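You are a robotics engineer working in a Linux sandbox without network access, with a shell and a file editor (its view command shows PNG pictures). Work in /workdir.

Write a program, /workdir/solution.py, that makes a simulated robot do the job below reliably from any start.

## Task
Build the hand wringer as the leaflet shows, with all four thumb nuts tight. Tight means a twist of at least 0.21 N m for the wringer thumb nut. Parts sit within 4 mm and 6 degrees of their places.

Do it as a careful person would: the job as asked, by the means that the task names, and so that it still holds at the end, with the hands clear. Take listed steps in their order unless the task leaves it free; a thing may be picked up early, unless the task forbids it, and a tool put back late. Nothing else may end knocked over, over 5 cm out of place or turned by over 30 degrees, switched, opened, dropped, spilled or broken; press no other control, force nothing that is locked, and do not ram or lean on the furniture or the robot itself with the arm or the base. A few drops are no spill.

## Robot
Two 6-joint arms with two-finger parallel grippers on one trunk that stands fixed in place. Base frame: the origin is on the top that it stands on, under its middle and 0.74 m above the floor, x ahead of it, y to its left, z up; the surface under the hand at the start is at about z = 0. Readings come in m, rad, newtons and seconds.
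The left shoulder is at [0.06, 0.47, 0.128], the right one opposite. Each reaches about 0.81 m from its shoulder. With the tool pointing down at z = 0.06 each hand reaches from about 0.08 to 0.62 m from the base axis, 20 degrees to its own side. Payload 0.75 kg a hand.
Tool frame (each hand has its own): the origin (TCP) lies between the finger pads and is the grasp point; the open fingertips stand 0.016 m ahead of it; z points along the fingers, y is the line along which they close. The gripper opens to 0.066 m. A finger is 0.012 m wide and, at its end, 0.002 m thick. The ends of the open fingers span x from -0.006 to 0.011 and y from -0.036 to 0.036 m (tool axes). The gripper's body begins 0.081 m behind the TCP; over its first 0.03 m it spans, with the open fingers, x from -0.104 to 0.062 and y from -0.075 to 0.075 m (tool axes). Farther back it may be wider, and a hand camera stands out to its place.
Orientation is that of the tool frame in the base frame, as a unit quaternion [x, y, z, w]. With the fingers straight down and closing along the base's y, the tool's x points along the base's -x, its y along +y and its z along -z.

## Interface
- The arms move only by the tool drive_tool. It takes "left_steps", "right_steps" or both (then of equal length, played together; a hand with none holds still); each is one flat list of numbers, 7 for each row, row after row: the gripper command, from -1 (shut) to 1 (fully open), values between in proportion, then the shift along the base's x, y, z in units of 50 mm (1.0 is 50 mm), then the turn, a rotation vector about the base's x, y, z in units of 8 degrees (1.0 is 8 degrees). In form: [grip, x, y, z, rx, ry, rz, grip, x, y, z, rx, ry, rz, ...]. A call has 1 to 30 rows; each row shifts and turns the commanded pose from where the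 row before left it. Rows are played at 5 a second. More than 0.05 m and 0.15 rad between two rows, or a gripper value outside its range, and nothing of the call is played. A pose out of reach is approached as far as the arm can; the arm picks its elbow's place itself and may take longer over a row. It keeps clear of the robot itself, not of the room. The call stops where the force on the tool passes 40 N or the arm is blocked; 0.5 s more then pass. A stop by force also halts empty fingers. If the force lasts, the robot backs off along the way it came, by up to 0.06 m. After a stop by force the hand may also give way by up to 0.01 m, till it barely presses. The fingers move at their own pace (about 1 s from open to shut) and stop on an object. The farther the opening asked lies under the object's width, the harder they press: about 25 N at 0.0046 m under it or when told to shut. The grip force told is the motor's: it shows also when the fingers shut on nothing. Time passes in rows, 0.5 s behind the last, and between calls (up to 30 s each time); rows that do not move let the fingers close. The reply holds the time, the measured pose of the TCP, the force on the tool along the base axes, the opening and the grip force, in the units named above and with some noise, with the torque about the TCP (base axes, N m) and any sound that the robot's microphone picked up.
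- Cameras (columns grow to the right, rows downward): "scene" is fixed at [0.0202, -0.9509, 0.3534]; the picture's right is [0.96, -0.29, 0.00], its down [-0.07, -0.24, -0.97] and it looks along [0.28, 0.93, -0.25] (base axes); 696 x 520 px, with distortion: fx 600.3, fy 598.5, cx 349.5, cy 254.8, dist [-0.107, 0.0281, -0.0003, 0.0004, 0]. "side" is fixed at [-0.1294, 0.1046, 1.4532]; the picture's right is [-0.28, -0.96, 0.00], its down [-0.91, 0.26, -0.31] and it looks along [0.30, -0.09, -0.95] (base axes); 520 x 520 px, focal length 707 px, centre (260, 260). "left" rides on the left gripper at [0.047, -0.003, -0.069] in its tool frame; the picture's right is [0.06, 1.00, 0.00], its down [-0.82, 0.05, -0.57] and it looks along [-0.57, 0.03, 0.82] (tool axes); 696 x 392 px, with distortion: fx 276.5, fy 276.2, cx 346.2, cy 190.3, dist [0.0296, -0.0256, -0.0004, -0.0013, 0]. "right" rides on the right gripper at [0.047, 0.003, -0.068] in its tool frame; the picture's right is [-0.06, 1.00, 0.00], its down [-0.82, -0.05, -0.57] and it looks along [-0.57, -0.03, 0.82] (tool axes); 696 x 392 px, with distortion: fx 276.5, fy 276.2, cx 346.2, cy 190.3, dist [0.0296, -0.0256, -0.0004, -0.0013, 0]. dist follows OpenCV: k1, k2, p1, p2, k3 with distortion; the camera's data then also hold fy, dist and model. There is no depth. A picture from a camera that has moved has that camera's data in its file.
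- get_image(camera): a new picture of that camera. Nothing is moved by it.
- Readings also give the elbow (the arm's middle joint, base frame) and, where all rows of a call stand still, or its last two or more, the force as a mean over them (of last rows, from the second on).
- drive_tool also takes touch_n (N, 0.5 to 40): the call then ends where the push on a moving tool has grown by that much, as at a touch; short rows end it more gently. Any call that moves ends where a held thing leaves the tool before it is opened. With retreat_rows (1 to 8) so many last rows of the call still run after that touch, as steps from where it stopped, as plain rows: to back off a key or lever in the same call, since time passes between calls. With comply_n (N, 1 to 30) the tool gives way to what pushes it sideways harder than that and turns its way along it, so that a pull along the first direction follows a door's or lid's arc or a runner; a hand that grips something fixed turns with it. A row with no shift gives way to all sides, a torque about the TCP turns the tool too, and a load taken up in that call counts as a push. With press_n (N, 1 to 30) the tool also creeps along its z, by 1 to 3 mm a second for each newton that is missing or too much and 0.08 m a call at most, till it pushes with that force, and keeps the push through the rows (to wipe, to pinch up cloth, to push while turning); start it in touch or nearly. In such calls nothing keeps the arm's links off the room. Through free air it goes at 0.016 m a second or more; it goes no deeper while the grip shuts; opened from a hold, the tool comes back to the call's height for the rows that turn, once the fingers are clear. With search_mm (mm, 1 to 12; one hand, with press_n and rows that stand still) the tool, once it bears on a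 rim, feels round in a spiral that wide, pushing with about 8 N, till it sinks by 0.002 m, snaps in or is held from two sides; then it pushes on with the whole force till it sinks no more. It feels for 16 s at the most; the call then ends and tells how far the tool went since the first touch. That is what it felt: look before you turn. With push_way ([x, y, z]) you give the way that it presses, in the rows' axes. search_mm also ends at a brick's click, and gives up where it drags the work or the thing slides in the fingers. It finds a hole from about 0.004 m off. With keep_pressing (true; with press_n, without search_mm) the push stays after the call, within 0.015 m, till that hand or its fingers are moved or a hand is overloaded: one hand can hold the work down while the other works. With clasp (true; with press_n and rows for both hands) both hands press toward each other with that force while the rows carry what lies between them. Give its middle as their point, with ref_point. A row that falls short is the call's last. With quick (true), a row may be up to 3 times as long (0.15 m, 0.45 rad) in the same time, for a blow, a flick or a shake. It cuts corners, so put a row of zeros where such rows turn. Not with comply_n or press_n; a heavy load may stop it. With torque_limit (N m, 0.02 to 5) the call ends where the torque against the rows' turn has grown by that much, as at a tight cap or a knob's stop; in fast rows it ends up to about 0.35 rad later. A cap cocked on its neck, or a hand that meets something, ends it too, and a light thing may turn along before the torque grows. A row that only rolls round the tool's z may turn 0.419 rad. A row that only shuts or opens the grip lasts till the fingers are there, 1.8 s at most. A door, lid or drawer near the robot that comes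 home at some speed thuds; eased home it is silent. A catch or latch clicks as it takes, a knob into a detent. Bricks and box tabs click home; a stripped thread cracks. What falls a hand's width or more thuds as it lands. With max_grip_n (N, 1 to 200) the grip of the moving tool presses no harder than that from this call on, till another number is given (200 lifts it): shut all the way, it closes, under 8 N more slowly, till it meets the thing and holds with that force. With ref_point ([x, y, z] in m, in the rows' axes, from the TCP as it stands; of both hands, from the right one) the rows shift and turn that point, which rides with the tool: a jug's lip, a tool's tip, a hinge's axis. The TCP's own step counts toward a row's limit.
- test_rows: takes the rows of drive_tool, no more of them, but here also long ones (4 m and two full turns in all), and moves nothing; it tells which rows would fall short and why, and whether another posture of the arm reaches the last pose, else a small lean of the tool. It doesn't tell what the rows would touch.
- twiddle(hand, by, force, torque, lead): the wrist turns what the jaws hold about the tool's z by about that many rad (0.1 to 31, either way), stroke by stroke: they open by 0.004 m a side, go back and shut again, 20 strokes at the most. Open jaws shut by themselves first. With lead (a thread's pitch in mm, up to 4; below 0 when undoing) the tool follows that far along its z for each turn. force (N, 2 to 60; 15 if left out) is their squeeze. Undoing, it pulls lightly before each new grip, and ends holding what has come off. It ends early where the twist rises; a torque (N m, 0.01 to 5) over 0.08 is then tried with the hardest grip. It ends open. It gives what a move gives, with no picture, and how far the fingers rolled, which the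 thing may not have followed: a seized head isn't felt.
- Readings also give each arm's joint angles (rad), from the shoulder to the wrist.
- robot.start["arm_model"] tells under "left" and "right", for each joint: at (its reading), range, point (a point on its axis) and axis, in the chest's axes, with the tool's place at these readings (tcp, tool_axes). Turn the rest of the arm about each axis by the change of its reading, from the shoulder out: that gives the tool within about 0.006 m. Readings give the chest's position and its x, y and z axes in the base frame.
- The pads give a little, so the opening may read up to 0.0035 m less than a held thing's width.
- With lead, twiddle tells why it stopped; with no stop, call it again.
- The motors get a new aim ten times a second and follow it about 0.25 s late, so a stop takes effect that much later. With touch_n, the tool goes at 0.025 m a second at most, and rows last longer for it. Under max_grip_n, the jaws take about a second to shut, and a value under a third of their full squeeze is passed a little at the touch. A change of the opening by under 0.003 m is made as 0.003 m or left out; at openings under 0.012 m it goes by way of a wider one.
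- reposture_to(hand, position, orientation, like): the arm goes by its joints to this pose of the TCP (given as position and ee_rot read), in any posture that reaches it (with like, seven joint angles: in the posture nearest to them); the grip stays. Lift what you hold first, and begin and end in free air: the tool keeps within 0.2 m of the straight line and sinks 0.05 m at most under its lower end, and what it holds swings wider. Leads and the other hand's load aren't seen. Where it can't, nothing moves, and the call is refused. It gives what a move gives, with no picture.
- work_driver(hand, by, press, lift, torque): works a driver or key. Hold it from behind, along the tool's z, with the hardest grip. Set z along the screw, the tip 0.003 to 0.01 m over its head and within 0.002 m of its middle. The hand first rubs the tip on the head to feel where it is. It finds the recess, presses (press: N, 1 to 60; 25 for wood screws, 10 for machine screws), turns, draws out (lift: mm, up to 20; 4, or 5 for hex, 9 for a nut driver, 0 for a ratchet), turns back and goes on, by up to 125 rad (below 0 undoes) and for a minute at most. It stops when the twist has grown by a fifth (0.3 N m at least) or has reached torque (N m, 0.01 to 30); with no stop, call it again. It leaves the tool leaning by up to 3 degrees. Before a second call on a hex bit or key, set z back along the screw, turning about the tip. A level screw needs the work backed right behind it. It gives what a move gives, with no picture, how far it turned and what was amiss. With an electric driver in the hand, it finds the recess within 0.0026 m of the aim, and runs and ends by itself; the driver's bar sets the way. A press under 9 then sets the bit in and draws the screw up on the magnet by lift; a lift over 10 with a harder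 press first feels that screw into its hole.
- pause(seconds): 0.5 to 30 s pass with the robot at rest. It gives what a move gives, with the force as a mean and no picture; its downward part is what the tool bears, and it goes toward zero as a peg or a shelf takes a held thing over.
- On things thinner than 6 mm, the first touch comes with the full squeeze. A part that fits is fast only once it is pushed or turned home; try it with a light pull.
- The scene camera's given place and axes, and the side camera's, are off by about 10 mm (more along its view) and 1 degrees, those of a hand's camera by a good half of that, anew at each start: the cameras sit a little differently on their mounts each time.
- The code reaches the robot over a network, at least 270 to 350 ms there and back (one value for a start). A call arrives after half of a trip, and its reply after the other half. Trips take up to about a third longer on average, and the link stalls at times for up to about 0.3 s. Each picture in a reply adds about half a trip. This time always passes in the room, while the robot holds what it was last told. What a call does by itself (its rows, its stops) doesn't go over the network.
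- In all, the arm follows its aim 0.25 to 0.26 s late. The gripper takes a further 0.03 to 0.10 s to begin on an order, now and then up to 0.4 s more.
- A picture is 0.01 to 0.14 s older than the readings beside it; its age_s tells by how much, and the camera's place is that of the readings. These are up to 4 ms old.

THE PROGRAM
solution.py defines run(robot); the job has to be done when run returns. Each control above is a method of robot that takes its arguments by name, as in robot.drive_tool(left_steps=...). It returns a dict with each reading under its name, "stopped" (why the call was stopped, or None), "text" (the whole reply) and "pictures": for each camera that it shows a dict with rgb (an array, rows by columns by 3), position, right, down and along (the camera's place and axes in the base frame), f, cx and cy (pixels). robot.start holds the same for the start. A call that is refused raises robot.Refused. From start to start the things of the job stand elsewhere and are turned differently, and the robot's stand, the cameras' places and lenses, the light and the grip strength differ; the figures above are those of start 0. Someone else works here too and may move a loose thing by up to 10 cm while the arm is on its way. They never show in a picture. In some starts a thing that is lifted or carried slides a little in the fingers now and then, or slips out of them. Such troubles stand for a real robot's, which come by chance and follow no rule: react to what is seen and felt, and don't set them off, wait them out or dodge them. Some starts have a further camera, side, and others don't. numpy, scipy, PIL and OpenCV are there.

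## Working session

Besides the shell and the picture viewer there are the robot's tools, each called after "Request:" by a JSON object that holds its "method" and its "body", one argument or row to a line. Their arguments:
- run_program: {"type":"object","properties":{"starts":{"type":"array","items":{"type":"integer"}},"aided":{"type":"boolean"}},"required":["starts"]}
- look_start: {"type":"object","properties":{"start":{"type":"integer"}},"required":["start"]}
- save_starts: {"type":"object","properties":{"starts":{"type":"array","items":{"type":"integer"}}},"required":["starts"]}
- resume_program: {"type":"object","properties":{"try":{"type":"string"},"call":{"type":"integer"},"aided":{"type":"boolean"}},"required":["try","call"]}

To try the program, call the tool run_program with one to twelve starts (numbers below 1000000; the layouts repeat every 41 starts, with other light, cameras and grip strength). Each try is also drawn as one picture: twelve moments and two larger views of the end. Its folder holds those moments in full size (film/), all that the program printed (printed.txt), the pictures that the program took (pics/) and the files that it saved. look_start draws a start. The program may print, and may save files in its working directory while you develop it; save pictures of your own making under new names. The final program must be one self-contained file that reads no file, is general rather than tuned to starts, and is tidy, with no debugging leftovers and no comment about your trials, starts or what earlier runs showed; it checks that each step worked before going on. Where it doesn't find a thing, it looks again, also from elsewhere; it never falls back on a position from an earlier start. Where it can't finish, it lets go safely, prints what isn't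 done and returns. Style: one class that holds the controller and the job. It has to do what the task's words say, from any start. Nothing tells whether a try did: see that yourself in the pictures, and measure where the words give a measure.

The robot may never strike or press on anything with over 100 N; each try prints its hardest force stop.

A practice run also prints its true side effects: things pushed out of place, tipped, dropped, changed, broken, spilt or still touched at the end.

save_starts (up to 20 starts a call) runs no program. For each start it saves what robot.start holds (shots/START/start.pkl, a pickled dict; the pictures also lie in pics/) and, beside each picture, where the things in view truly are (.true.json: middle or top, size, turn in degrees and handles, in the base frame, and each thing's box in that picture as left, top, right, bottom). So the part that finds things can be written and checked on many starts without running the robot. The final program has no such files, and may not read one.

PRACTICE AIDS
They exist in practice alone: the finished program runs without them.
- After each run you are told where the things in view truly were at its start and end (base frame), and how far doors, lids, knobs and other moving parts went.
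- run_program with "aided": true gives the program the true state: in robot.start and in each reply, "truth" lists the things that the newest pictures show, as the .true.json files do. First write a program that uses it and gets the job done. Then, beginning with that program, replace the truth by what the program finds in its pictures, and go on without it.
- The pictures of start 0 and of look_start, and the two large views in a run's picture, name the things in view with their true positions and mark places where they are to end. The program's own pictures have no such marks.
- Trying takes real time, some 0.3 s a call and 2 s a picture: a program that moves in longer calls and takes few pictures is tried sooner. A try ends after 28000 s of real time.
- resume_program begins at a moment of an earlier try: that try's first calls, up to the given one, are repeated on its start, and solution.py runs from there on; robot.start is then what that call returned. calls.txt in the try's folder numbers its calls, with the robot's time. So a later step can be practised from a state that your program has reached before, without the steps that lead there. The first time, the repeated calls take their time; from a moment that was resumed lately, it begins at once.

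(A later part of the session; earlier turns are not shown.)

```bash
cd /workdir && cat src/y_job.py | sed -n 1,420p
```

```text
# ---------------------------------------------------------------- the job

FRICTION = np.array([5, 2, 7, 2.3, 2, 4.5]) * 1e-3
LOAD_FRICTION = np.array([0, 1.7, 0, 0, 0, 0]) * 1e-3
SAG = np.array([0, 3, 3, 12, 12, 0]) * 1e-3
FREE_PACE, CARRY_PACE, NEAR_PACE, TOUCH_PACE = 36 * MM, 24 * MM, 10 * MM, 3 * MM
SURVEY_SPOTS = [(-0.14, 0.29), (0.02, 0.29), (-0.2, 0.08), (-0.14, 0.42), (-0.24, -0.08), (-0.1, -0.12), (0.03, -0.25),
                (-0.11, -0.28), (-0.25, -0.25), (-0.2, -0.42), (-0.06, -0.45), (0.07, -0.42)]
SEARCH_ORDER = (DRIVE_ROLLER, PRESSURE_ROLLER, YOKE, PAN, BUFFER, NUT, SHORT_BLOCK, TALL_BLOCK)
CLOSE_LOOKS = [(0.3, -0.2), (-0.15, 0.25), (0.65, 0.2), (0.1, -0.65)]
RELAY_COST = 2.5
AIM_OFFSETS = np.array([(0, 0, 0), (1, 1, 0), (-1, -1, 0), (1, -1, 0), (-1, 1, 0)]) * 1.4 * MM
FREE_RUN, LAST_RUN = 28.0, 18.0
SNUG_TORQUE, TIGHT_TORQUE, FIRM_TORQUE = 0.2, 0.22, 0.33


class Setback(Exception):
    """A step did not work out and has to be done again."""


class Stopped(Setback):
    """A move ended before its goal."""


class Twisted(Stopped):
    """A turn ended because the torque against it had grown as far as allowed."""


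class OutOfReach(Setback):
    """There is no grasp that takes a part nearer to its place."""


class Wringer:
    def __init__(self, robot):
        self.robot = robot
        self.arms = [make_arm(robot.start, hand) for hand in ('left', 'right')]
        self.station, self.base, self.parts, self.last_seen = None, None, [], {}
        self.may_have_shifted, self.is_just_located, self.shunned, self.misses = False, True, [], Counter()
        self.read(robot.start)
        for arm in self.arms:
            arm.window = make_view(robot.start['pictures'][arm.hand])
            arm.window.stated, arm.window.reading = arm.window.pose, arm.read
            arm.stated = inverse(arm.read) @ arm.window.stated
            self.set_mount(arm, arm.stated.copy())
            arm.errors, arm.drag, arm.held, arm.opening = np.zeros(18), np.zeros(6), None, FULL_OPENING
            arm.mat = np.array([0.1, 0.2, 5.0])
            arm.command, arm.is_unsure = self.command_for(arm, arm.joints), True
            arm.home = joints_for(arm, frame((0.26, 0.43 * arm.side, 0.3), np.diag([-1.0, 1, -1])))[0]

    # ------------------------------------------------------------ driving the arms

    def read(self, reply):
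        for arm in self.arms:
            axes = Rotation.from_quat(reply[arm.hand + '_ee_rot']).as_matrix()
            arm.read = frame(arm.bias + reply[arm.hand + '_position'], axes)
            arm.joints, arm.width = joints_for(arm, arm.read)[0], reply[arm.hand + '_width']
        return reply

    @staticmethod
    def command_for(arm, joints):
        """The pose to command so that the soft joints come to rest at these angles, given the way they last moved."""
        torques = gravity_torques(arm, joints, arm.held.part.kind.mass if arm.held else 0)
        return linkage(arm, joints + arm.drag * (FRICTION + LOAD_FRICTION * abs(torques)) - SAG * torques).tool

    def drive(self, arm, rows, **options):
        grip = 2 * min(arm.opening / FULL_OPENING, 1) - 1
        steps = [float(value) for row in rows for value in (grip, *row[:3] / 0.05, *np.degrees(row[3:]) / 8)]
        try:
            return self.read(self.robot.drive_tool(**{arm.hand + '_steps': steps}, **options))
        except self.robot.Refused as refusal:
            return {'stopped': f'refused ({refusal})'}

    def follow(self, arm, path, trust=0.5, opening=None, **options):
        """Drives along joint angles, a row each, after bringing the fingers to an opening if one is given.

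        What is then missing corrects the belief about the commanded pose, by the share trust."""
        rows, aims, before = [], [], arm.joints
        if opening is not None:
            arm.opening, rows, aims = opening, [np.zeros(6)], [arm.command]
        for joints in path:
            arm.drag, before = np.clip(arm.drag + (joints - before) / 0.002, -1, 1), joints
            aim = self.command_for(arm, joints)
            step = step_between(arm.command, aim)
            count = int(max(np.linalg.norm(step[:3]) / 0.048, np.linalg.norm(step[3:]) / 0.148)) + 1
            rows += [step / count] * count
            aims += [nudged(arm.command, step * (k + 1) / count) for k in range(count)]
            arm.command = aim
        rows, aims = rows + [np.zeros(6)], aims + [arm.command]
        for first in range(0, len(rows), 30):
            stop = self.drive(arm, rows[first:first + 30], **options)['stopped']
            if not stop and gap_between(arm.read, aims[first:first + 30][-1])[0] > 0.045:
                stop = 'it fell short of its way'
            if stop and 'torque grew' in stop:
                arm.command, arm.is_unsure = arm.read, True
                raise Twisted(stop)
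            if stop:
                arm.command, arm.is_unsure = self.command_for(arm, arm.joints), True
                self.may_have_shifted = True
                raise Stopped(f'the {arm.hand} arm was stopped: {stop}')
        if trust:
            missing = step_between(arm.command, self.command_for(arm, arm.joints))
            arm.command, arm.is_unsure = nudged(arm.command, missing * (1 if arm.is_unsure else trust)), False

    def tool(self, arm):
        return true_tool(arm, arm.joints)

    def glide(self, arm, poses, pace=NEAR_PACE, trust=0.5, **options):
        """Moves the tool along straight lines through one or more poses."""
        corners = [self.tool(arm), *np.reshape(poses, (-1, 4, 4))]
        path, spare = readings_for(arm, np.concatenate([line_between(a, b, pace) for a, b in zip(corners, corners[1:])]))
        if spare.min() < -0.15 or abs(np.diff(np.r_[[arm.joints], path], axis=0)).max() > 0.8:
            raise Setback(f'a straight way is out of the {arm.hand} arm\'s reach')
        self.follow(arm, path, trust, **options)

    def settle(self, arm, pose, run_up, tolerance=0.5 * MM):
        """Brings the tool exactly to a pose: by the same short run of all joints, till friction is allowed for."""
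        target = readings_for(arm, pose)[0]
        run = target - readings_for(arm, shifted(pose, run_up))[0]
        start = target - np.where(run < 0, -1, 1) * np.maximum(abs(run), 0.007)
        for _ in range(4):
            self.follow(arm, [*joint_line(arm, arm.joints, start, NEAR_PACE), start,
                              *joint_line(arm, start, target, 5 * MM)], trust=0.9)
            missing = step_between(self.tool(arm), pose)
            if np.linalg.norm(missing[:2]) < tolerance and np.linalg.norm(missing[2:] * (1, 0.2, 0.2, 0.2)) < 2 * MM:
                break

    def things(self, *left_out):
        """All that is known to stand on the table."""
        things = [Record(shape=ROBOT_FEET, pose=frame())]
        if self.station is None:
            return things + [Record(shape=UNSEEN_CLUTTER, pose=frame())]
        things += [Record(shape=STATION, pose=self.base), Record(shape=FIXTURES, pose=self.station),
                   Record(shape=LEAFLET, pose=self.station @ LEAFLET_POSE)]
        left_out += tuple(arm.held.part for arm in self.arms if arm.held)
        return things + [each for each in self.parts if all(each is not other for other in left_out)]

    def room(self, *extra):
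        """What the hands have to keep clear of."""
        return make_room([*self.things(), Record(shape=WALLS, pose=frame()), *extra],
                         frame() if self.station is None else self.station, self.shunned)

    def other(self, arm):
        return self.arms[arm is self.arms[0]]

    def travel(self, arm, goals):
        """Moves through free air to the first of some sets of joint angles that there is a way to."""
        room = self.room(*arm_bodies(self.other(arm), self.other(arm).joints))
        for margin, goal in product((AMPLE, 6 * MM), goals):
            route = find_route(room, arm, hand_bodies(max(arm.width, arm.opening), arm.held), arm.joints, goal, margin)
            if route is not None:
                path = [arm.joints] + [joints for start, end in zip([arm.joints] + route, route)
                                       for joints in joint_line(arm, start, end, CARRY_PACE if arm.held else FREE_PACE)]
                easing = [path[-1] + share * (path[-2:][0] - path[-1]) for share in (0.45, 0.15, 0)]
                return self.follow(arm, path[1:-1] + easing)
        raise Setback(f'there is no free way for the {arm.hand} arm')

    def travel_to(self, arm, pose):
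        self.travel(arm, [readings_for(arm, pose)[0]])

    def make_way_for(self, arm):
        other = self.other(arm)
        if abs(other.joints - other.home)[:3].max() > 0.1:
            self.travel(other, [other.home])

    def set_opening(self, arm, opening, **options):
        arm.opening = opening
        self.drive(arm, [np.zeros(6)] * 2, **options)

    # ------------------------------------------------------------ looking

    def snap(self, arm):
        view = make_view(self.robot.get_image(camera=arm.hand)['pictures'][arm.hand])
        view.arm, view.stated, view.reading, view.width = arm, view.pose, arm.read, arm.width
        arm.joints = self.located(view).joints
        return view

    @staticmethod
    def located(view):
        """The view, with its camera where the arm's calibration puts it and without the fingers."""
        view.joints = joints_for(view.arm, view.stated @ inverse(view.arm.stated))[0]
        tool = true_tool(view.arm, view.joints)
        view.pose = tool @ camera_mount(view.arm, view.arm.errors)
        mask_fingers(view, tool, view.width)
        return view

    @staticmethod
    def set_mount(arm, mount):
        """Notes where the camera sits on the tool, and with that its window between the open fingers."""
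        arm.mount = arm.window.pose = mount
        mask_fingers(arm.window, frame(), FULL_OPENING)

    def look_at(self, arm, points, distance, direction=-Z):
        room, bodies = self.room(), hand_bodies(FULL_OPENING)
        self.travel(arm, islice((joints for joints in viewpoints(arm, points, distance, np.array(direction, float))
                                 if clearance(room, bodies, true_tool(arm, joints)) >= AMPLE), 3))
        if arm.opening < FULL_OPENING:
            self.set_opening(arm, FULL_OPENING)
        return self.snap(arm)

    def find_station(self):
        arm = self.arms[1]
        self.make_way_for(arm)
        for x, y in product((0.4, 0.28), (0, -0.15, 0.15)):
            view = self.look_at(arm, patch_around((x, y, 0.05), 0.12), 0.36, (0, 0.5, -1))
            pose, score = search_station(view, frame((x, y, MAT_TOP)), 0.2)
            if score > 0.6:
                return pose
        raise Setback('the base of the wringer is nowhere to be seen')

    def calibrate_hands(self):
        """Finds the station, and from it how the hands and their cameras truly lie."""
        station, views = self.find_station(), []
        for arm in self.arms[::-1]:
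            self.make_way_for(arm)
            own = [self.look_at(arm, carry(station, STATION.corners), distance, (ahead, -across * arm.side, -1))
                   for distance, ahead, across in ((0.28, 0, 0.4), (0.28, 0.7, 0.2), (0.42, 0.7, 1.1), (0.4, -0.1, 1.3),
                                                   (0.26, 0, 0.9))]
            arm.stated[:3, 3], arm.bias = find_bias([arm.window, *own])
            self.set_mount(arm, find_camera_mount(own, arm.stated, FULL_OPENING))
            views += own
        fits = [fit_station(view, search_station(self.located(view), station, 0.04)[0]) for view in views]
        for _ in range(3):
            best = {arm.hand: max(fit.support for view, fit in zip(views, fits) if view.arm is arm) for arm in self.arms}
            sightings = [make_sighting(view.arm, view, fit) for view, fit in zip(views, fits)
                         if fit.support > 0.85 * best[view.arm.hand]]
            station = calibrate(self.arms, sightings, station)
            fits = [fit_station(self.located(view), station) for view in views]
        self.station = self.base = station
        for arm in self.arms:
            arm.mat = mat_tints([view for view in views if view.arm is arm], station)
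        self.last_seen = {kind.name: carry(station, kind.usual) for kind in LEAFLET_ORDER if kind.usual}

    def locate_base(self):
        """Looks whether the wringer's base, which stands loose on the mat, has been shifted with all that is on it."""
        arm = max(self.arms, key=lambda each: abs(each.joints - each.home)[:3].max())
        self.make_way_for(arm)
        view = self.look_at(arm, carry(self.base, STATION.corners), 0.3, (0.5, -0.4 * arm.side, -1))
        shape, nuts = self.built()
        stayed, moved = fit_pose(view, shape, self.base, firmness(0.7, 0.25), nuts, 5), fit_standing(view, shape, self.base, nuts)
        level = frame((*moved.pose[:2, 3], MAT_TOP), yawed(heading(moved.pose[:, 0])))
        shift, turned = gap_between(self.base, level)
        if moved.support > max(stayed.support, 0.4) and (shift > 2.5 * MM or turned > 1):
            for part in self.fitted():
                part.pose = level @ inverse(self.base) @ part.pose
            self.base = level
        self.is_just_located = max(moved.support, stayed.support) > 0.4

    def built(self):
        """The shape of the wringer as far as it is built, and apart from it the nuts, whose height changes."""
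        parts = [Record(shape=part.shape, pose=inverse(self.base) @ part.pose) for part in self.fitted() if part.kind is not NUT]
        return joined(STATION, parts), [part for part in self.fitted() if part.kind is NUT]

    # ------------------------------------------------------------ keeping track of the loose parts

    def loose(self, kind):
        return [part for part in self.parts if part.kind is kind and not part.is_fitted]

    def fitted(self):
        return [part for part in self.parts if part.is_fitted]

    def stack(self):
        """The wringer's base and the parts that are fitted on it."""
        return [Record(shape=STATION, pose=self.base), *self.fitted()]

    def missing(self, kind):
        return len(kind.places) - sum(part.kind is kind for part in self.parts)

    def forget(self, part):
        self.parts = [each for each in self.parts if each is not part]
        self.last_seen[part.kind.name] = grounded(self.station, part.shape, part.pose)[:3, 3]

    def examine(self, view, part, reach):
        """Finds a loose part again within reach of where it was; forgets it if it is not there."""
        things = self.things(part)
        covers = covers_of(view, things, part.pose, radius_of(part.shape))
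        fit = fit_lying(view, part.kind, self.station, part.pose, covers, 8)
        if reach or fit.rating < SURE:
            rival = search_part(view, part.kind, self.station, part.pose[:3, 3], reach or 0.01, things)
            is_other = any(overlap(part.shape, rival.pose, each.pose) for each in self.loose(part.kind) if each is not part)
            fit = rival if rival.rating > fit.rating + 0.04 and not is_other else fit
        if is_overturned(view, part.kind, fit.pose):
            fit = fit_lying(view, NUT, self.station, grounded(self.station, NUT.shape, fit.pose @ NUT_OVERTURNED), covers)
        if fit.rating < DOUBTFUL - 0.05:
            self.misses[part.kind.name] += 1
            self.forget(part)
            return False
        part.pose = aligned(part.kind, fit.pose, part.pose)
        return True

    def confirm(self, view, part):
        """Whether a view that shows only some of a large part bears out its pose."""
        covers = covers_of(view, self.things(part), part.pose, radius_of(part.shape))
        fit = fit_pose(view, part.shape, part.pose, firmness(1.5, 0.5), covers, 8)
        return fit.support > 0.33 and gap_between(fit.pose, part.pose)[0] < 4 * MM

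    def check_parts(self, view, besides=None):
        """Brings up to date those loose parts that a view shows well."""
        for part in self.parts:
            distance = np.linalg.norm(part.pose[:3, 3] - view.pose[:3, 3])
            if not part.is_fitted and part is not besides and distance < 0.3:
                covers = covers_of(view, self.things(part), part.pose, radius_of(part.shape))
                if visible_edges(view, part.shape, part.pose, covers).share > 0.9:
                    self.examine(view, part, 0)

    def survey(self, kinds):
        """Looks over the table, first where parts were last seen, till all parts of these kinds are known."""
        views = []
        for offset in ((0, 0), (-0.06, 0.07), (0.05, -0.06), (-0.06, -0.07)):
            spots = list(carry(self.station, [(x + offset[0], y + offset[1], 0.01) for x, y in SURVEY_SPOTS]))
            while spots:
                wanted = [kind for kind in SEARCH_ORDER if self.missing(kind) and any(kind is each for each in kinds)]
                if not wanted:
                    return
                near = self.last_seen.get(wanted[0].name, spots[0])
                spots.sort(key=lambda spot: np.linalg.norm(spot - near) + 0.3 * (spot[1] * near[1] < 0))
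                batch, spots = spots[:4], spots[4:]
                for spot in sorted(batch, key=lambda spot: -spot[1]):
                    arm = self.arms[int(spot[1] < self.station[1, 3])]
                    self.make_way_for(arm)
                    views = views[-7:] + [self.look_at(arm, patch_around(spot, 0.1), 0.29)]
                    if any(offset):
                        self.check_parts(views[-1])
                for kind in SEARCH_ORDER:
                    self.collect(views[-6:], kind)

    def collect(self, views, kind):
        """Adds the missing parts of a kind that the views show; a doubtful one gets a close look first."""
        if self.missing(kind):
            for fit in hunt(views, kind, self.station, self.things(), self.missing(kind), self.last_seen.get(kind.name)):
                part = make_part(kind, fit.pose)
                self.parts.append(part)
                if fit.rating < SURE:
                    self.examine(self.look_closely(part), part, 0.015)

    def look_closely(self, part, arm=None):
        """A near view of a part, from another side after each time that one of its kind was not made out."""
        arm = arm or self.arms[int(part.pose[1, 3] < self.station[1, 3])]
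        ahead, across = CLOSE_LOOKS[self.misses[part.kind.name] % len(CLOSE_LOOKS)]
        self.make_way_for(arm)
        corners = carry(part.pose, part.shape.corners)
        return self.look_at(arm, corners, 0.13 + radius_of(part.shape), (ahead, across * arm.side, -1))

    # ------------------------------------------------------------ moving the parts

    def goals_for(self, kind, place):
        """The part's place, then poses on the mat that lead to it in one and in two more moves."""
        room = self.room()
        goal = make_goal(self.base @ place @ kind.symmetries, kind.way_in @ self.base[:3, :3].T, lean=50, is_final=True,
                         needs_top_view=kind is BUFFER)
        for _ in range(4):
            if len(goal.poses):
                yield goal
                goal = relay_goal(self.arms, room, kind, self.station, goal)

    def choose(self, parts, goals):
        """The best way to bring one of some parts to the nearest goal that any of them can get to."""
        room, best = self.room(), Record(cost=np.inf)
        for moves, goal in enumerate(goals):
            for part, arm in product(parts, self.arms):
                plan = plan_transfer(arm, room, part, goal)
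                plan.cost += RELAY_COST * moves
                best = min(best, plan, key=lambda each: each.cost)
            if best.cost < RELAY_COST * (moves + 2):
                break
        return best

    @contextmanager
    def working_at(self, tool):
        """Notes a pose of the tool as one to shun if what is done there goes wrong."""
        try:
            yield
        except Setback:
            self.shunned.append(tool)
            raise

    def pick(self, plan):
        arm, part, kind = plan.arm, plan.part, plan.part.kind
        self.make_way_for(arm)
        before = part.pose
        if kind.is_large and not self.examine(self.look_closely(part, arm), part, 0.02):
            raise Setback(f'the {kind.name} is no longer where it was')
        arm.opening = min(plan.width + 2 * PICK_GAP, FULL_OPENING)
        self.travel_to(arm, backed_off(part.pose @ plan.grasp, PICK_BACK))
        view = self.snap(arm)
        if not (self.confirm(view, part) if kind.is_large else self.examine(view, part, 0.02)):
            raise Setback(f'the {kind.name} is no longer where it was')
        self.check_parts(view, part)
        tool, (shift, turned) = part.pose @ plan.grasp, gap_between(before, part.pose)
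        is_blocked = crowding(self.room(), tool, arm.opening, [], PICK_BACK / 2, part.leeway + MM) == np.inf
        if shift > 12 * MM or turned > 15 or is_blocked:
            raise Setback(f'the {kind.name} lies otherwise than it seemed')
        self.settle(arm, backed_off(tool, 12 * MM), -14 * MM * tool[:3, 2], 1 * MM)
        self.glide(arm, tool, 4 * MM, trust=0)
        if gap_between(self.tool(arm), tool)[0] > 6.5 * MM:
            self.glide(arm, backed_off(tool, PICK_BACK))
            raise Setback(f'the fingers did not get round the {kind.name}')
        self.grip(arm, part, inverse(plan.grasp), plan.width)
        self.glide(arm, arm.held.way_up)
        self.check_grip(arm)
        arm.held.is_askew, arm.held.first = self.has_slid(arm.held, 6.5 * MM), arm.held.pose

    def grip(self, arm, part, meant, width):
        """Shuts the fingers on a part. They centre it and square it up; otherwise it stays as it lay."""
        self.set_opening(arm, 0, max_grip_n=part.kind.squeeze)
        lying = step_between(meant, inverse(self.tool(arm)) @ part.pose)
        arm.held = Record(part=part, shape=part.shape, pose=nudged(meant, lying * (1, 0, 1, 0, 1, 0)), first=meant, width=width,
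                          least_width=np.clip(width - 9 * MM, 1 * MM, 9 * MM), taken_at=self.tool(arm))
        arm.held.way_up = way_up(arm, self.room(), self.tool(arm), is_under(self.stack(), self.station, part))
        if not -5 * MM < arm.width - width < 3 * MM:
            raise Setback(f'the fingers did not close on the {part.kind.name} as they should')

    def is_holding(self, arm):
        """Whether the fingers shut on their part, not on nothing or on a rod."""
        self.set_opening(arm, 0)
        return arm.width > arm.held.least_width

    @staticmethod
    def has_slid(held, limit):
        """Whether a soft part has slid or swung in the fingers so far that its pose there cannot be trusted."""
        slid, swung = gap_between(held.first, held.pose)
```

```bash
cd /workdir && cat src/y_job.py | sed -n 420,900p
```

```text
        slid, swung = gap_between(held.first, held.pose)
        return held.part.kind.squash > 0 and (slid > limit or swung > 12)

    def check_grip(self, arm):
        """Measures how the part sits in the fingers; gives the view."""
        held, kind, view = arm.held, arm.held.part.kind, self.snap(arm)
        fit = fit_held(view, kind, self.tool(arm), held.pose, [Record(shape=STATION, pose=self.base)])
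        if fit.support < (0.25 if kind.is_large else 0.4) or arm.width < 1 * MM:
            raise Setback(f'the {kind.name} is not in the fingers as it should be')
        held.pose = aligned(kind, inverse(self.tool(arm)) @ fit.pose, held.pose)
        if is_overturned(view, kind, fit.pose):
            held.pose = held.pose @ NUT_OVERTURNED
            raise Setback(f'the {kind.name} is the other way up')
        return view

    def deliver(self, arm, goals):
        """Brings the held part to the nearest goal that its grip allows; tells whether that was its place."""
        room, grasp = self.room(), Record(pose=inverse(arm.held.pose), width=arm.width + 2 * MM)
        best = (np.inf, None, None)
        for moves, goal in enumerate(goals):
            if goal.is_final and arm.held.is_askew:
                continue
            cost, index = make_approach(arm, room, goal, [grasp], 2.5 * MM).best_with(0)
            best = min(best, (cost + RELAY_COST * moves, goal, goal.poses[index]), key=lambda each: each[0])
            if best[0] < RELAY_COST * (moves + 2):
                break
        cost, goal, target = best
        if cost == np.inf:
            raise Setback(f'the {arm.held.part.kind.name} cannot be put anywhere with this grip')
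        with self.working_at(self.tool_for(arm, target)):
            (self.seat if goal.is_final else self.put_down)(arm, target, goal.way)
        return goal.is_final

    def tool_for(self, arm, pose):
        return pose @ inverse(arm.held.pose)

    def let_go(self, arm, way=()):
        """Opens the fingers a little and draws the hand back, or out along a way; the part is noted where it was let go."""
        part, tool = arm.held.part, self.tool(arm)
        part.pose = tool @ arm.held.pose
        self.set_opening(arm, min(arm.width + 2 * PLACE_GAP + 2 * MM, FULL_OPENING), max_grip_n=200)
        arm.held = None
        self.glide(arm, [shifted(tool, offset) for offset in way[::-1]] or backed_off(tool, PLACE_BACK), 8 * MM)
        return part

    def put_down(self, arm, target, way):
        self.travel_to(arm, self.tool_for(arm, shifted(target, way[0])))
        self.check_grip(arm)
        self.settle(arm, self.tool_for(arm, shifted(target, 7 * MM * Z)), 14 * MM * Z, 2 * MM)
        self.bring(arm, shifted(target, -1 * MM * Z), TOUCH_PACE, trust=0)
        self.leave(arm)

    def leave(self, arm):
        """Lets go of a loose part and looks how it lies; it is forgotten if it is not there."""
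        part = self.let_go(arm)
        part.pose = grounded(self.station, part.shape, part.pose)
        self.examine(self.look_closely(part, arm) if part.kind.is_large else self.snap(arm), part, 0.015)

    def base_in(self, view, shape, covers, least_support=0.28):
        """The pose of the wringer's base as a view has it, which allows for what is left of that hand's errors.

        A view that shows too little of the base will only do right after it has been located."""
        fit = fit_pose(view, shape, self.base, firmness(2, 0.25), covers, 5)
        is_known, self.is_just_located = self.is_just_located, False
        if fit.support < least_support and not is_known:
            self.may_have_shifted = True
            raise Setback('the base of the wringer does not show where it was')
        return self.base if fit.support < least_support else fit.pose

    def take_aim(self, arm, hover):
        """Holds the part near a pose, where the camera sees past it; the base's pose as it is seen from there."""
        tool, room, bodies = self.tool_for(arm, hover), self.room(), hand_bodies(arm.width, arm.held)
        poses = [pose for pose in sighting_poses(arm, tool, self.base, self.fitted(), hover[:3, 3] - 0.02 * Z)
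                 if readings_for(arm, pose)[1] > 0 and clearance(room, bodies, pose) > 8 * MM]
        self.travel(arm, [readings_for(arm, pose)[0] for pose in poses[:3] + [tool]])
        view = self.check_grip(arm)
        return self.base_in(view, STATION, self.fitted() + placed_on(self.tool(arm), [arm.held]))

    def bring(self, arm, poses, pace=NEAR_PACE, trust=0.5):
        self.glide(arm, self.tool_for(arm, poses), pace, trust)

    def line_up(self, arm, place, way):
        """Brings the held part just over its place; gives that place as this hand finds it."""
        target = self.take_aim(arm, shifted(place, way[0])) @ inverse(self.base) @ place
        spare = readings_for(arm, self.tool_for(arm, shifted(target, np.r_[way, [0 * Z]])))[1].min()
        if spare < -0.08 or self.has_slid(arm.held, 5 * MM):
            raise Setback(f'the {arm.held.part.kind.name} has shifted too far in the fingers')
        self.travel_to(arm, self.tool_for(arm, shifted(target, way[0])))
        if arm.held.part.kind.ledge:
            self.bring(arm, shifted(target, way))
        self.settle(arm, self.tool_for(arm, shifted(target, way[-1])), 12 * MM * Z)
        return target

    def seat(self, arm, place, way):
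        """Lowers the held part into its place, and starts afresh where it catches or does not sit right."""
        part = arm.held.part
        for reach in (3.5 * MM, 5 * MM, 6 * MM):
            target = self.line_up(arm, place, way)
            try:
                is_down = self.tip_in(arm, target, reach) if part.kind.ledge else self.slip_on(arm, target, way[-1][2])
            except Setback:
                if self.is_holding(arm):
                    self.lift_off(arm, target, way)
                    raise
                is_down = True
            if is_down and self.release(arm, place, target, way):
                return
            self.lift_off(arm, target, way)
        self.may_have_shifted = True
        raise Setback(f'the {part.kind.name} does not go into its place')

    def lift_off(self, arm, target, way):
        """Takes the held part back out along its way in, without turning it."""
        self.glide(arm, shifted(self.tool(arm), way[::-1] - Z * (self.tool(arm) @ arm.held.pose - target)[2, 3]), 7 * MM)

    def release(self, arm, place, target, way):
        """Lets go of a part in its place and tells whether it sits right; if not, it is gripped again or counts as lost."""
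        held, part = arm.held, arm.held.part
        holding_at = self.tool(arm) if arm.width > held.least_width else None
        try:
            self.let_go(arm, way)
            part.pose, part.is_fitted = place, True
            if not self.is_in_place(arm, part):
                self.take_back(arm, held, holding_at, target, way)
        except Setback:
            self.forget(part)
            raise
        return part.is_fitted

    def take_back(self, arm, held, tool, target, way):
        """Grips a part again that does not sit right: at the height where it is seen to hang, or else where it was held."""
        kind, offset = held.part.kind, self.offset_in(self.snap(arm), held.part, way[-1][2])
        if offset is not None:
            held.pose, tool = held.first, shifted(target, offset[2] * Z) @ inverse(held.first)
        if tool is not None:
            held.part.is_fitted, arm.opening = False, min(held.width + 2 * PLACE_GAP, FULL_OPENING)
            self.travel_to(arm, shifted(tool, way[0]))
            self.glide(arm, shifted(tool, np.r_[way, [0 * Z]]), 5 * MM, trust=0)
            self.set_opening(arm, 0, max_grip_n=kind.squeeze)
            arm.held = held
            if self.is_holding(arm):
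                return
            self.let_go(arm, way)
        raise Setback(f'the {kind.name} has not stayed in its place')

    def offset_in(self, view, part, highest=0):
        """How far from its place a view shows a part, which may have caught up to some height; None if it is not there."""
        view.pose = self.base @ inverse(self.base_in(view, STATION, self.fitted(), 0)) @ view.pose
        poses = shifted(part.pose, np.arange(0, highest + MM, 4 * MM)[:, None] * Z)
        fit = fit_mounted(view, part.kind, poses, [each for each in self.stack() if each is not part])
        return None if fit is None else (fit.pose - part.pose)[:3, 3]

    def shows_in_place(self, view, part):
        offset = self.offset_in(view, part)
        return offset is not None and np.linalg.norm(offset) < 3.8 * MM

    def is_in_place(self, arm, part):
        """Looks whether a part that has been let go sits where it belongs, if need be from a second side."""
        return (not part.kind.is_large and self.shows_in_place(self.snap(arm), part)
                or self.shows_in_place(self.look_closely(part, arm), part))

    def has_slid_in(self, kind, place):
        """Looks whether a part that has gone missing has got into its place by itself."""
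        part = make_part(kind, self.base @ place)
        part.is_fitted = self.shows_in_place(self.look_closely(part), part)
        if part.is_fitted:
            self.parts.append(part)
        return part.is_fitted

    def heights(self, arm, pose):
        """How far the corners of the held part lie above where a pose would have them."""
        held, now = arm.held, self.tool(arm) @ arm.held.pose
        return (carry(now, held.shape.corners) - carry(aligned(held.part.kind, pose, now), held.shape.corners))[:, 2]

    def feel_about(self, arm, pose):
        """Rubs the held part round in a small spiral, so that it finds its way over the rods or between the rails."""
        angles = np.arange(1, 25) * np.pi / 4
        spiral = np.c_[np.cos(angles), np.sin(angles), 0 * angles] * np.linspace(1, 3.5, 24)[:, None] * MM
        self.follow(arm, readings_for(arm, shifted(self.tool_for(arm, pose), np.r_[spiral, [0 * Z]]))[0], trust=0)

    def tip_in(self, arm, target, reach):
        """Gets a part between the pedestals: one end first, which is slid home against its side, then the other."""
        def ways(side):
            steps = [np.r_[0, side * y * reach, ledge + z * MM, np.radians(side * slant), 0, 0]
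                     for y, z, slant in ((1, 7, 3), (1, 0, 3), (-1, -0.5, 3), (-0.85, -5, 0), (0, -7, 0))]
            return self.tool_for(arm, np.array([nudged(target, step) for step in steps]))

        room, bodies, ledge = self.room(), hand_bodies(arm.width), arm.held.part.kind.ledge
        freer = max(ways(1), ways(-1), key=lambda tools: min(clearance(room, bodies, each) for each in tools))
        self.glide(arm, freer, 2 * MM, trust=0)
        for level in np.linspace(ledge - 7 * MM, -1.5 * MM, int(ledge / 0.03) + 2)[1:]:
            self.bring(arm, shifted(target, level * Z), 5 * MM, trust=0)
            if level < 0 and arm.held.part.kind is PAN and self.heights(arm, target).mean() > 1 * MM:
                self.feel_about(arm, shifted(target, level * Z))
            self.check_grip(arm)
            if self.heights(arm, shifted(target, max(level, 0) * Z)).max() > 5.5 * MM + ledge / 12:
                return False
            if level > 0:
                self.settle(arm, self.tool_for(arm, shifted(target, 7 * MM * Z)), 9 * MM * Z, 1 * MM)
        return True

    def sinks_to(self, arm, pose, pace, slack=6.5 * MM):
        """Lowers the held part to a pose; tells whether the hand has followed, if need be after feeling about."""
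        self.bring(arm, pose, pace, trust=0)
        if self.heights(arm, pose).mean() > 5.5 * MM and not arm.held.part.kind.squash:
            self.feel_about(arm, pose)
        return self.heights(arm, pose).mean() < slack

    def goes_along(self, arm, pose, slack):
        """The same, and whether the part has then gone along with the hand."""
        if not self.sinks_to(arm, pose, TOUCH_PACE, slack - 0.5 * MM):
            return False
        self.check_grip(arm)
        return self.heights(arm, pose).max() < slack and not self.has_slid(arm.held, 5 * MM)

    def enter(self, arm, over):
        """Gets the rods under the held part into its bores, if need be by trying a little to each side; gives how deep.

        A soft part may slide in the fingers when it catches, so it has to go along till the rod is right through it."""
        stages = np.array([(16, 7), (23, 8), (33, 10)] if arm.held.part.kind.squash else [(16, 7)]) * MM
        for offset in AIM_OFFSETS:
            if offset.any():
                self.lift_off(arm, over, np.array([4 * MM * Z]))
                self.check_grip(arm)
                if self.has_slid(arm.held, 5 * MM):
                    break
                self.settle(arm, self.tool_for(arm, shifted(over, offset)), 8 * MM * Z)
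            if all(self.goes_along(arm, shifted(over, offset - depth * Z), slack) for depth, slack in stages):
                return stages[-1, 0]
        return 0

    def slip_on(self, arm, target, height):
        """Lowers the held part over the rods in stages and presses it down; tells whether it may be let go.

        A bearing block keeps to the outer side of its play, so as to pass the roller's shoulder.
        A soft part that binds on its rod slides the rest of the way once it is no longer squeezed."""
        kind, depth = arm.held.part.kind, self.enter(arm, shifted(target, height * Z))
        if not depth:
            return False
        outward = 1.3 * MM * Y * np.sign((target - self.base)[1, 3]) * (kind is TALL_BLOCK or kind is SHORT_BLOCK)
        levels = np.linspace(height - depth, (0 if kind.squash else -3) * MM, int(height / 0.026) + 2)[1:]
        is_down = all(self.sinks_to(arm, shifted(target, outward + level * Z), 5 * MM) for level in levels)
        if kind.squash or not is_down:
            return bool(kind.squash)
        self.check_grip(arm)
        return self.heights(arm, target).mean() < 4 * MM

    def transfer(self, parts, goals):
        """Moves one of some parts toward a goal; tells whether it is then in its place."""
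        planned, goals = tee(goals)
        plan = self.choose(parts, planned)
        if plan.cost == np.inf:
            raise OutOfReach(f'no hand can get at a {parts[0].kind.name}')
        with self.working_at(plan.part.pose @ plan.grasp):
            self.pick(plan)
        return self.deliver(plan.arm, goals)

    def advance(self, parts, goals):
        """The same, or else something that makes it possible next time."""
        try:
            return self.transfer(parts, goals)
        except OutOfReach as setback:
            self.note(setback)
            self.make_room_for(min(parts, key=lambda part: part.leeway))

    def places_aside(self, part):
        """The goals for a part that is in the way: poses on the open mat from which it can get to its place."""
        return islice(self.goals_for(part.kind, part.kind.places[-1]), 1, None)

    def make_room_for(self, part):
        """Looks again at a part that no hand can get at; moves a neighbour away, or else allows tighter grasps."""
        if self.examine(self.look_closely(part), part, 0.02):
            gaps = [(distance_to(each.shape, carry(inverse(each.pose) @ part.pose, part.shape.corners)).min(), index)
                    for index, each in enumerate(self.parts) if not each.is_fitted and each is not part]
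            neighbours = [self.parts[index] for gap, index in sorted(gaps) if gap < 0.07]
            part.leeway = min(part.leeway + 1.5 * MM, 4.5 * MM)
            for each in neighbours:
                if self.picking_cost(each) < np.inf:
                    return self.transfer([each], self.places_aside(each))

    def picking_cost(self, part, *extra):
        return min(picking_cost(arm, self.room(*extra), part) for arm in self.arms)

    def clear_the_wheel(self):
        """Moves away those parts that could not be got at or lifted once the drive roller's wheel hangs over them."""
        wheel = Record(shape=DRIVE_ROLLER.shape, pose=self.base @ DRIVE_ROLLER.places[0])
        for _ in range(6):
            self.attempt(self.survey, LEAFLET_ORDER)
            near = [part for part in self.parts if gap_between(part.pose, shifted(wheel.pose, -0.13 * Y))[0] < 0.13]
            shut_in = [part for part in near if not part.is_fitted
                       and (is_under([wheel], self.station, part) or self.picking_cost(part, wheel) > 1.8)]
            if not shut_in:
                return
            part = min(shut_in, key=self.picking_cost)
            self.attempt(self.advance, [part], self.places_aside(part))

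    def install(self, kind, place):
        """Gets a part of this kind into a place, by way of the mat where one move will not do."""
        def step(tries):
            if tries and self.missing(kind) and self.has_slid_in(kind, place):
                return True
            if not self.loose(kind) or tries % 5 == 4:
                self.survey([kind])
            if not self.loose(kind):
                self.misses[kind.name] += 1
                vain_searches.append(tries)
                raise Setback(f'there is no {kind.name} to be seen')
            return self.advance(self.loose(kind), self.goals_for(kind, place))

        vain_searches = []
        if not any(self.attempt(step, tries) for tries in range(16) if len(vain_searches) < len(CLOSE_LOOKS)):
            raise Setback(f'the {kind.name} could not be fitted')

    def attempt(self, action, *arguments):
        """Does something; after a setback the hands are freed and it gives None."""
        try:
            self.recover()
            return action(*arguments)
        except (Setback, ArithmeticError, ValueError) as setback:
            self.note(setback)

    def note(self, setback):
        print(setback)

    def recover(self):
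        """Frees the hands after a setback: what one still holds is put back, and what it has lost is looked for afresh."""
        for arm in self.arms:
            if arm.held:
                if not self.is_holding(arm):
                    self.forget(self.let_go(arm))
                    continue
                way = [shifted(arm.held.taken_at, 1 * MM * Z)]
                if gap_between(self.tool(arm), way[0])[0] > LIFT:
                    way = [*arm.held.way_up[::-1], *way]
                    self.travel_to(arm, way[0])
                self.glide(arm, way, 5 * MM, trust=0)
                self.leave(arm)
        if self.may_have_shifted and self.base is not None:
            self.may_have_shifted = False
            self.locate_base()

    # ------------------------------------------------------------ the thumb nuts

    @contextmanager
    def fingers_round(self, nut, level):
        """Keeps open fingers round a nut as if it were at a level; gives the arm and the joint angles of its stroke."""
        arm = self.arms[int(nut.pose[1, 3] < self.base[1, 3])]
        tools = turning_stroke(arm, make_room(self.things(nut), self.station), frame((*nut.pose[:2, 3], MAT_TOP + level * MM)))
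        if len(tools) < 3:
            raise Setback('there is no room to turn a thumb nut')
        self.make_way_for(arm)
        arm.opening = NUT_OPENING
        self.travel_to(arm, shifted(tools[len(tools) // 2], LIFT * Z))
        tools = self.base_in(self.snap(arm), *self.built()) @ inverse(self.base) @ tools
        self.follow(arm, readings_for(arm, shifted(tools[len(tools) // 2::-1], LIFT * Z))[0])
        self.settle(arm, shifted(tools[0], 22 * MM * Z), 12 * MM * Z, 1 * MM)
        try:
            self.glide(arm, tools[0], 4 * MM, trust=0)
            if gap_between(self.tool(arm), tools[0])[0] > 9 * MM:
                raise Setback('the fingers did not get round a thumb nut')
            yield arm, readings_for(arm, tools)[0]
        except Setback:
            self.may_have_shifted = True
            raise
        finally:
            self.set_opening(arm, NUT_OPENING)
            self.glide(arm, shifted(self.tool(arm), LIFT * Z))

    def wind(self, arm, stroke, torque, slowness=1):
        """Turns a nut through one stroke and goes back with open fingers, unless the twist grows to a torque; tells if it did."""
        path = np.concatenate([np.linspace(a, b, slowness + 1)[1:] for a, b in zip(stroke, stroke[1:])])
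        start = true_tool(arm, stroke[0])
        if (start - self.tool(arm))[2, 3] > 1.5 * MM:
            self.glide(arm, start, trust=0)
        try:
            self.follow(arm, path, trust=0, opening=0, torque_limit=torque, max_grip_n=200)
            is_stopped = False
        except Twisted:
            self.follow(arm, [stroke[np.linalg.norm(stroke - arm.joints, axis=1).argmin()]], trust=0)
            is_stopped = True
        if not 23 * MM < arm.width < 30 * MM:
            raise Setback('the fingers did not close on a thumb nut as they should')
        if not is_stopped:
            raised = readings_for(arm, shifted(true_tool(arm, stroke[::-1]), 4 * MM * Z))[0]
            self.follow(arm, [*raised, stroke[0]], opening=NUT_OPENING)
            if gap_between(self.tool(arm), start)[0] > 6 * MM:
                raise Setback('the fingers have strayed from a thumb nut')
        return is_stopped

    def spin_down(self, nut):
        """Runs a nut most of its way down with the fingertips, which pass over the yoke's bar and so have long strokes."""
        with self.fingers_round(nut, NUT_ABOVE_BAR) as (arm, stroke):
            while nut.turned < FREE_RUN and not self.wind(arm, stroke, SNUG_TORQUE):
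                nut.turned += STROKE_STEP * (len(stroke) - 1)

    def tighten(self, nut):
        """Turns a nut with a deep grip till the twist stops the hand. It is tight if that comes at once at the next visit.

        That visit begins with a firmer pull, in which weak fingers slip."""
        with self.fingers_round(nut, NUT_TIGHT) as (arm, stroke):
            count = int(LAST_RUN / (STROKE_STEP * (len(stroke) - 1)))
            pulls = [(stroke[:8], FIRM_TORQUE, 2), (stroke[:8], TIGHT_TORQUE, 2)] * nut.is_snug + [(stroke, SNUG_TORQUE)] * count
            stopped_in = next((index for index, pull in enumerate(pulls) if self.wind(arm, *pull)), np.inf)
        nut.pose = frame((*nut.pose[:2, 3], MAT_TOP + NUT_TIGHT * MM))
        if nut.is_snug and stopped_in < 2:
            nut.is_tight = self.is_in_place(arm, nut)
            self.may_have_shifted |= not nut.is_tight
        nut.is_snug = True

    def tighten_nuts(self):
        """Runs all four nuts down, then goes round them till each has shown that it is tight."""
        nuts = [part for part in self.fitted() if part.kind is NUT]
        for nut in nuts:
            nut.turned, nut.is_snug = 0, False
            for _ in range(2):
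                if nut.turned < FREE_RUN / 2:
                    self.attempt(self.spin_down, nut)
        for _ in range(8):
            nuts.reverse()
            for nut in nuts:
                if not nut.is_tight:
                    self.attempt(self.tighten, nut)

    # ------------------------------------------------------------ the whole job

    def assemble(self):
        """Puts all parts into their places, in the leaflet's order."""
        for _ in range(3):
            if self.station is None:
                self.attempt(self.calibrate_hands)
        if self.station is None:
            raise Setback('the hands could not find their bearings')
        self.attempt(self.survey, LEAFLET_ORDER)
        for kind in LEAFLET_ORDER:
            if kind is DRIVE_ROLLER:
                self.clear_the_wheel()
            for place in kind.places:
                self.install(kind, place)

    def stand_clear(self, arm):
        self.travel(arm, [arm.home])
        return True

    def report(self):
        undone = [f'{kind.name}: {len(kind.places) - count} not fitted' for kind in LEAFLET_ORDER
                  if (count := sum(part.kind is kind for part in self.fitted())) < len(kind.places)]
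        if (count := sum(part.is_tight for part in self.parts)) < len(NUT.places):
            undone.append(f'{NUT.name}: {len(NUT.places) - count} not shown to be tight')
        print('Not done: ' + '; '.join(undone) if undone else 'The wringer is built and its four thumb nuts are tight.')

    def build(self):
        try:
            self.assemble()
            self.tighten_nuts()
        except Setback as setback:
            self.note(setback)
        for arm in sorted(self.arms, key=lambda each: -abs(each.joints - each.home)[:3].max()):
            any(self.attempt(self.stand_clear, arm) for _ in range(3))
        self.report()


def run(robot):
    Wringer(robot).build()
```

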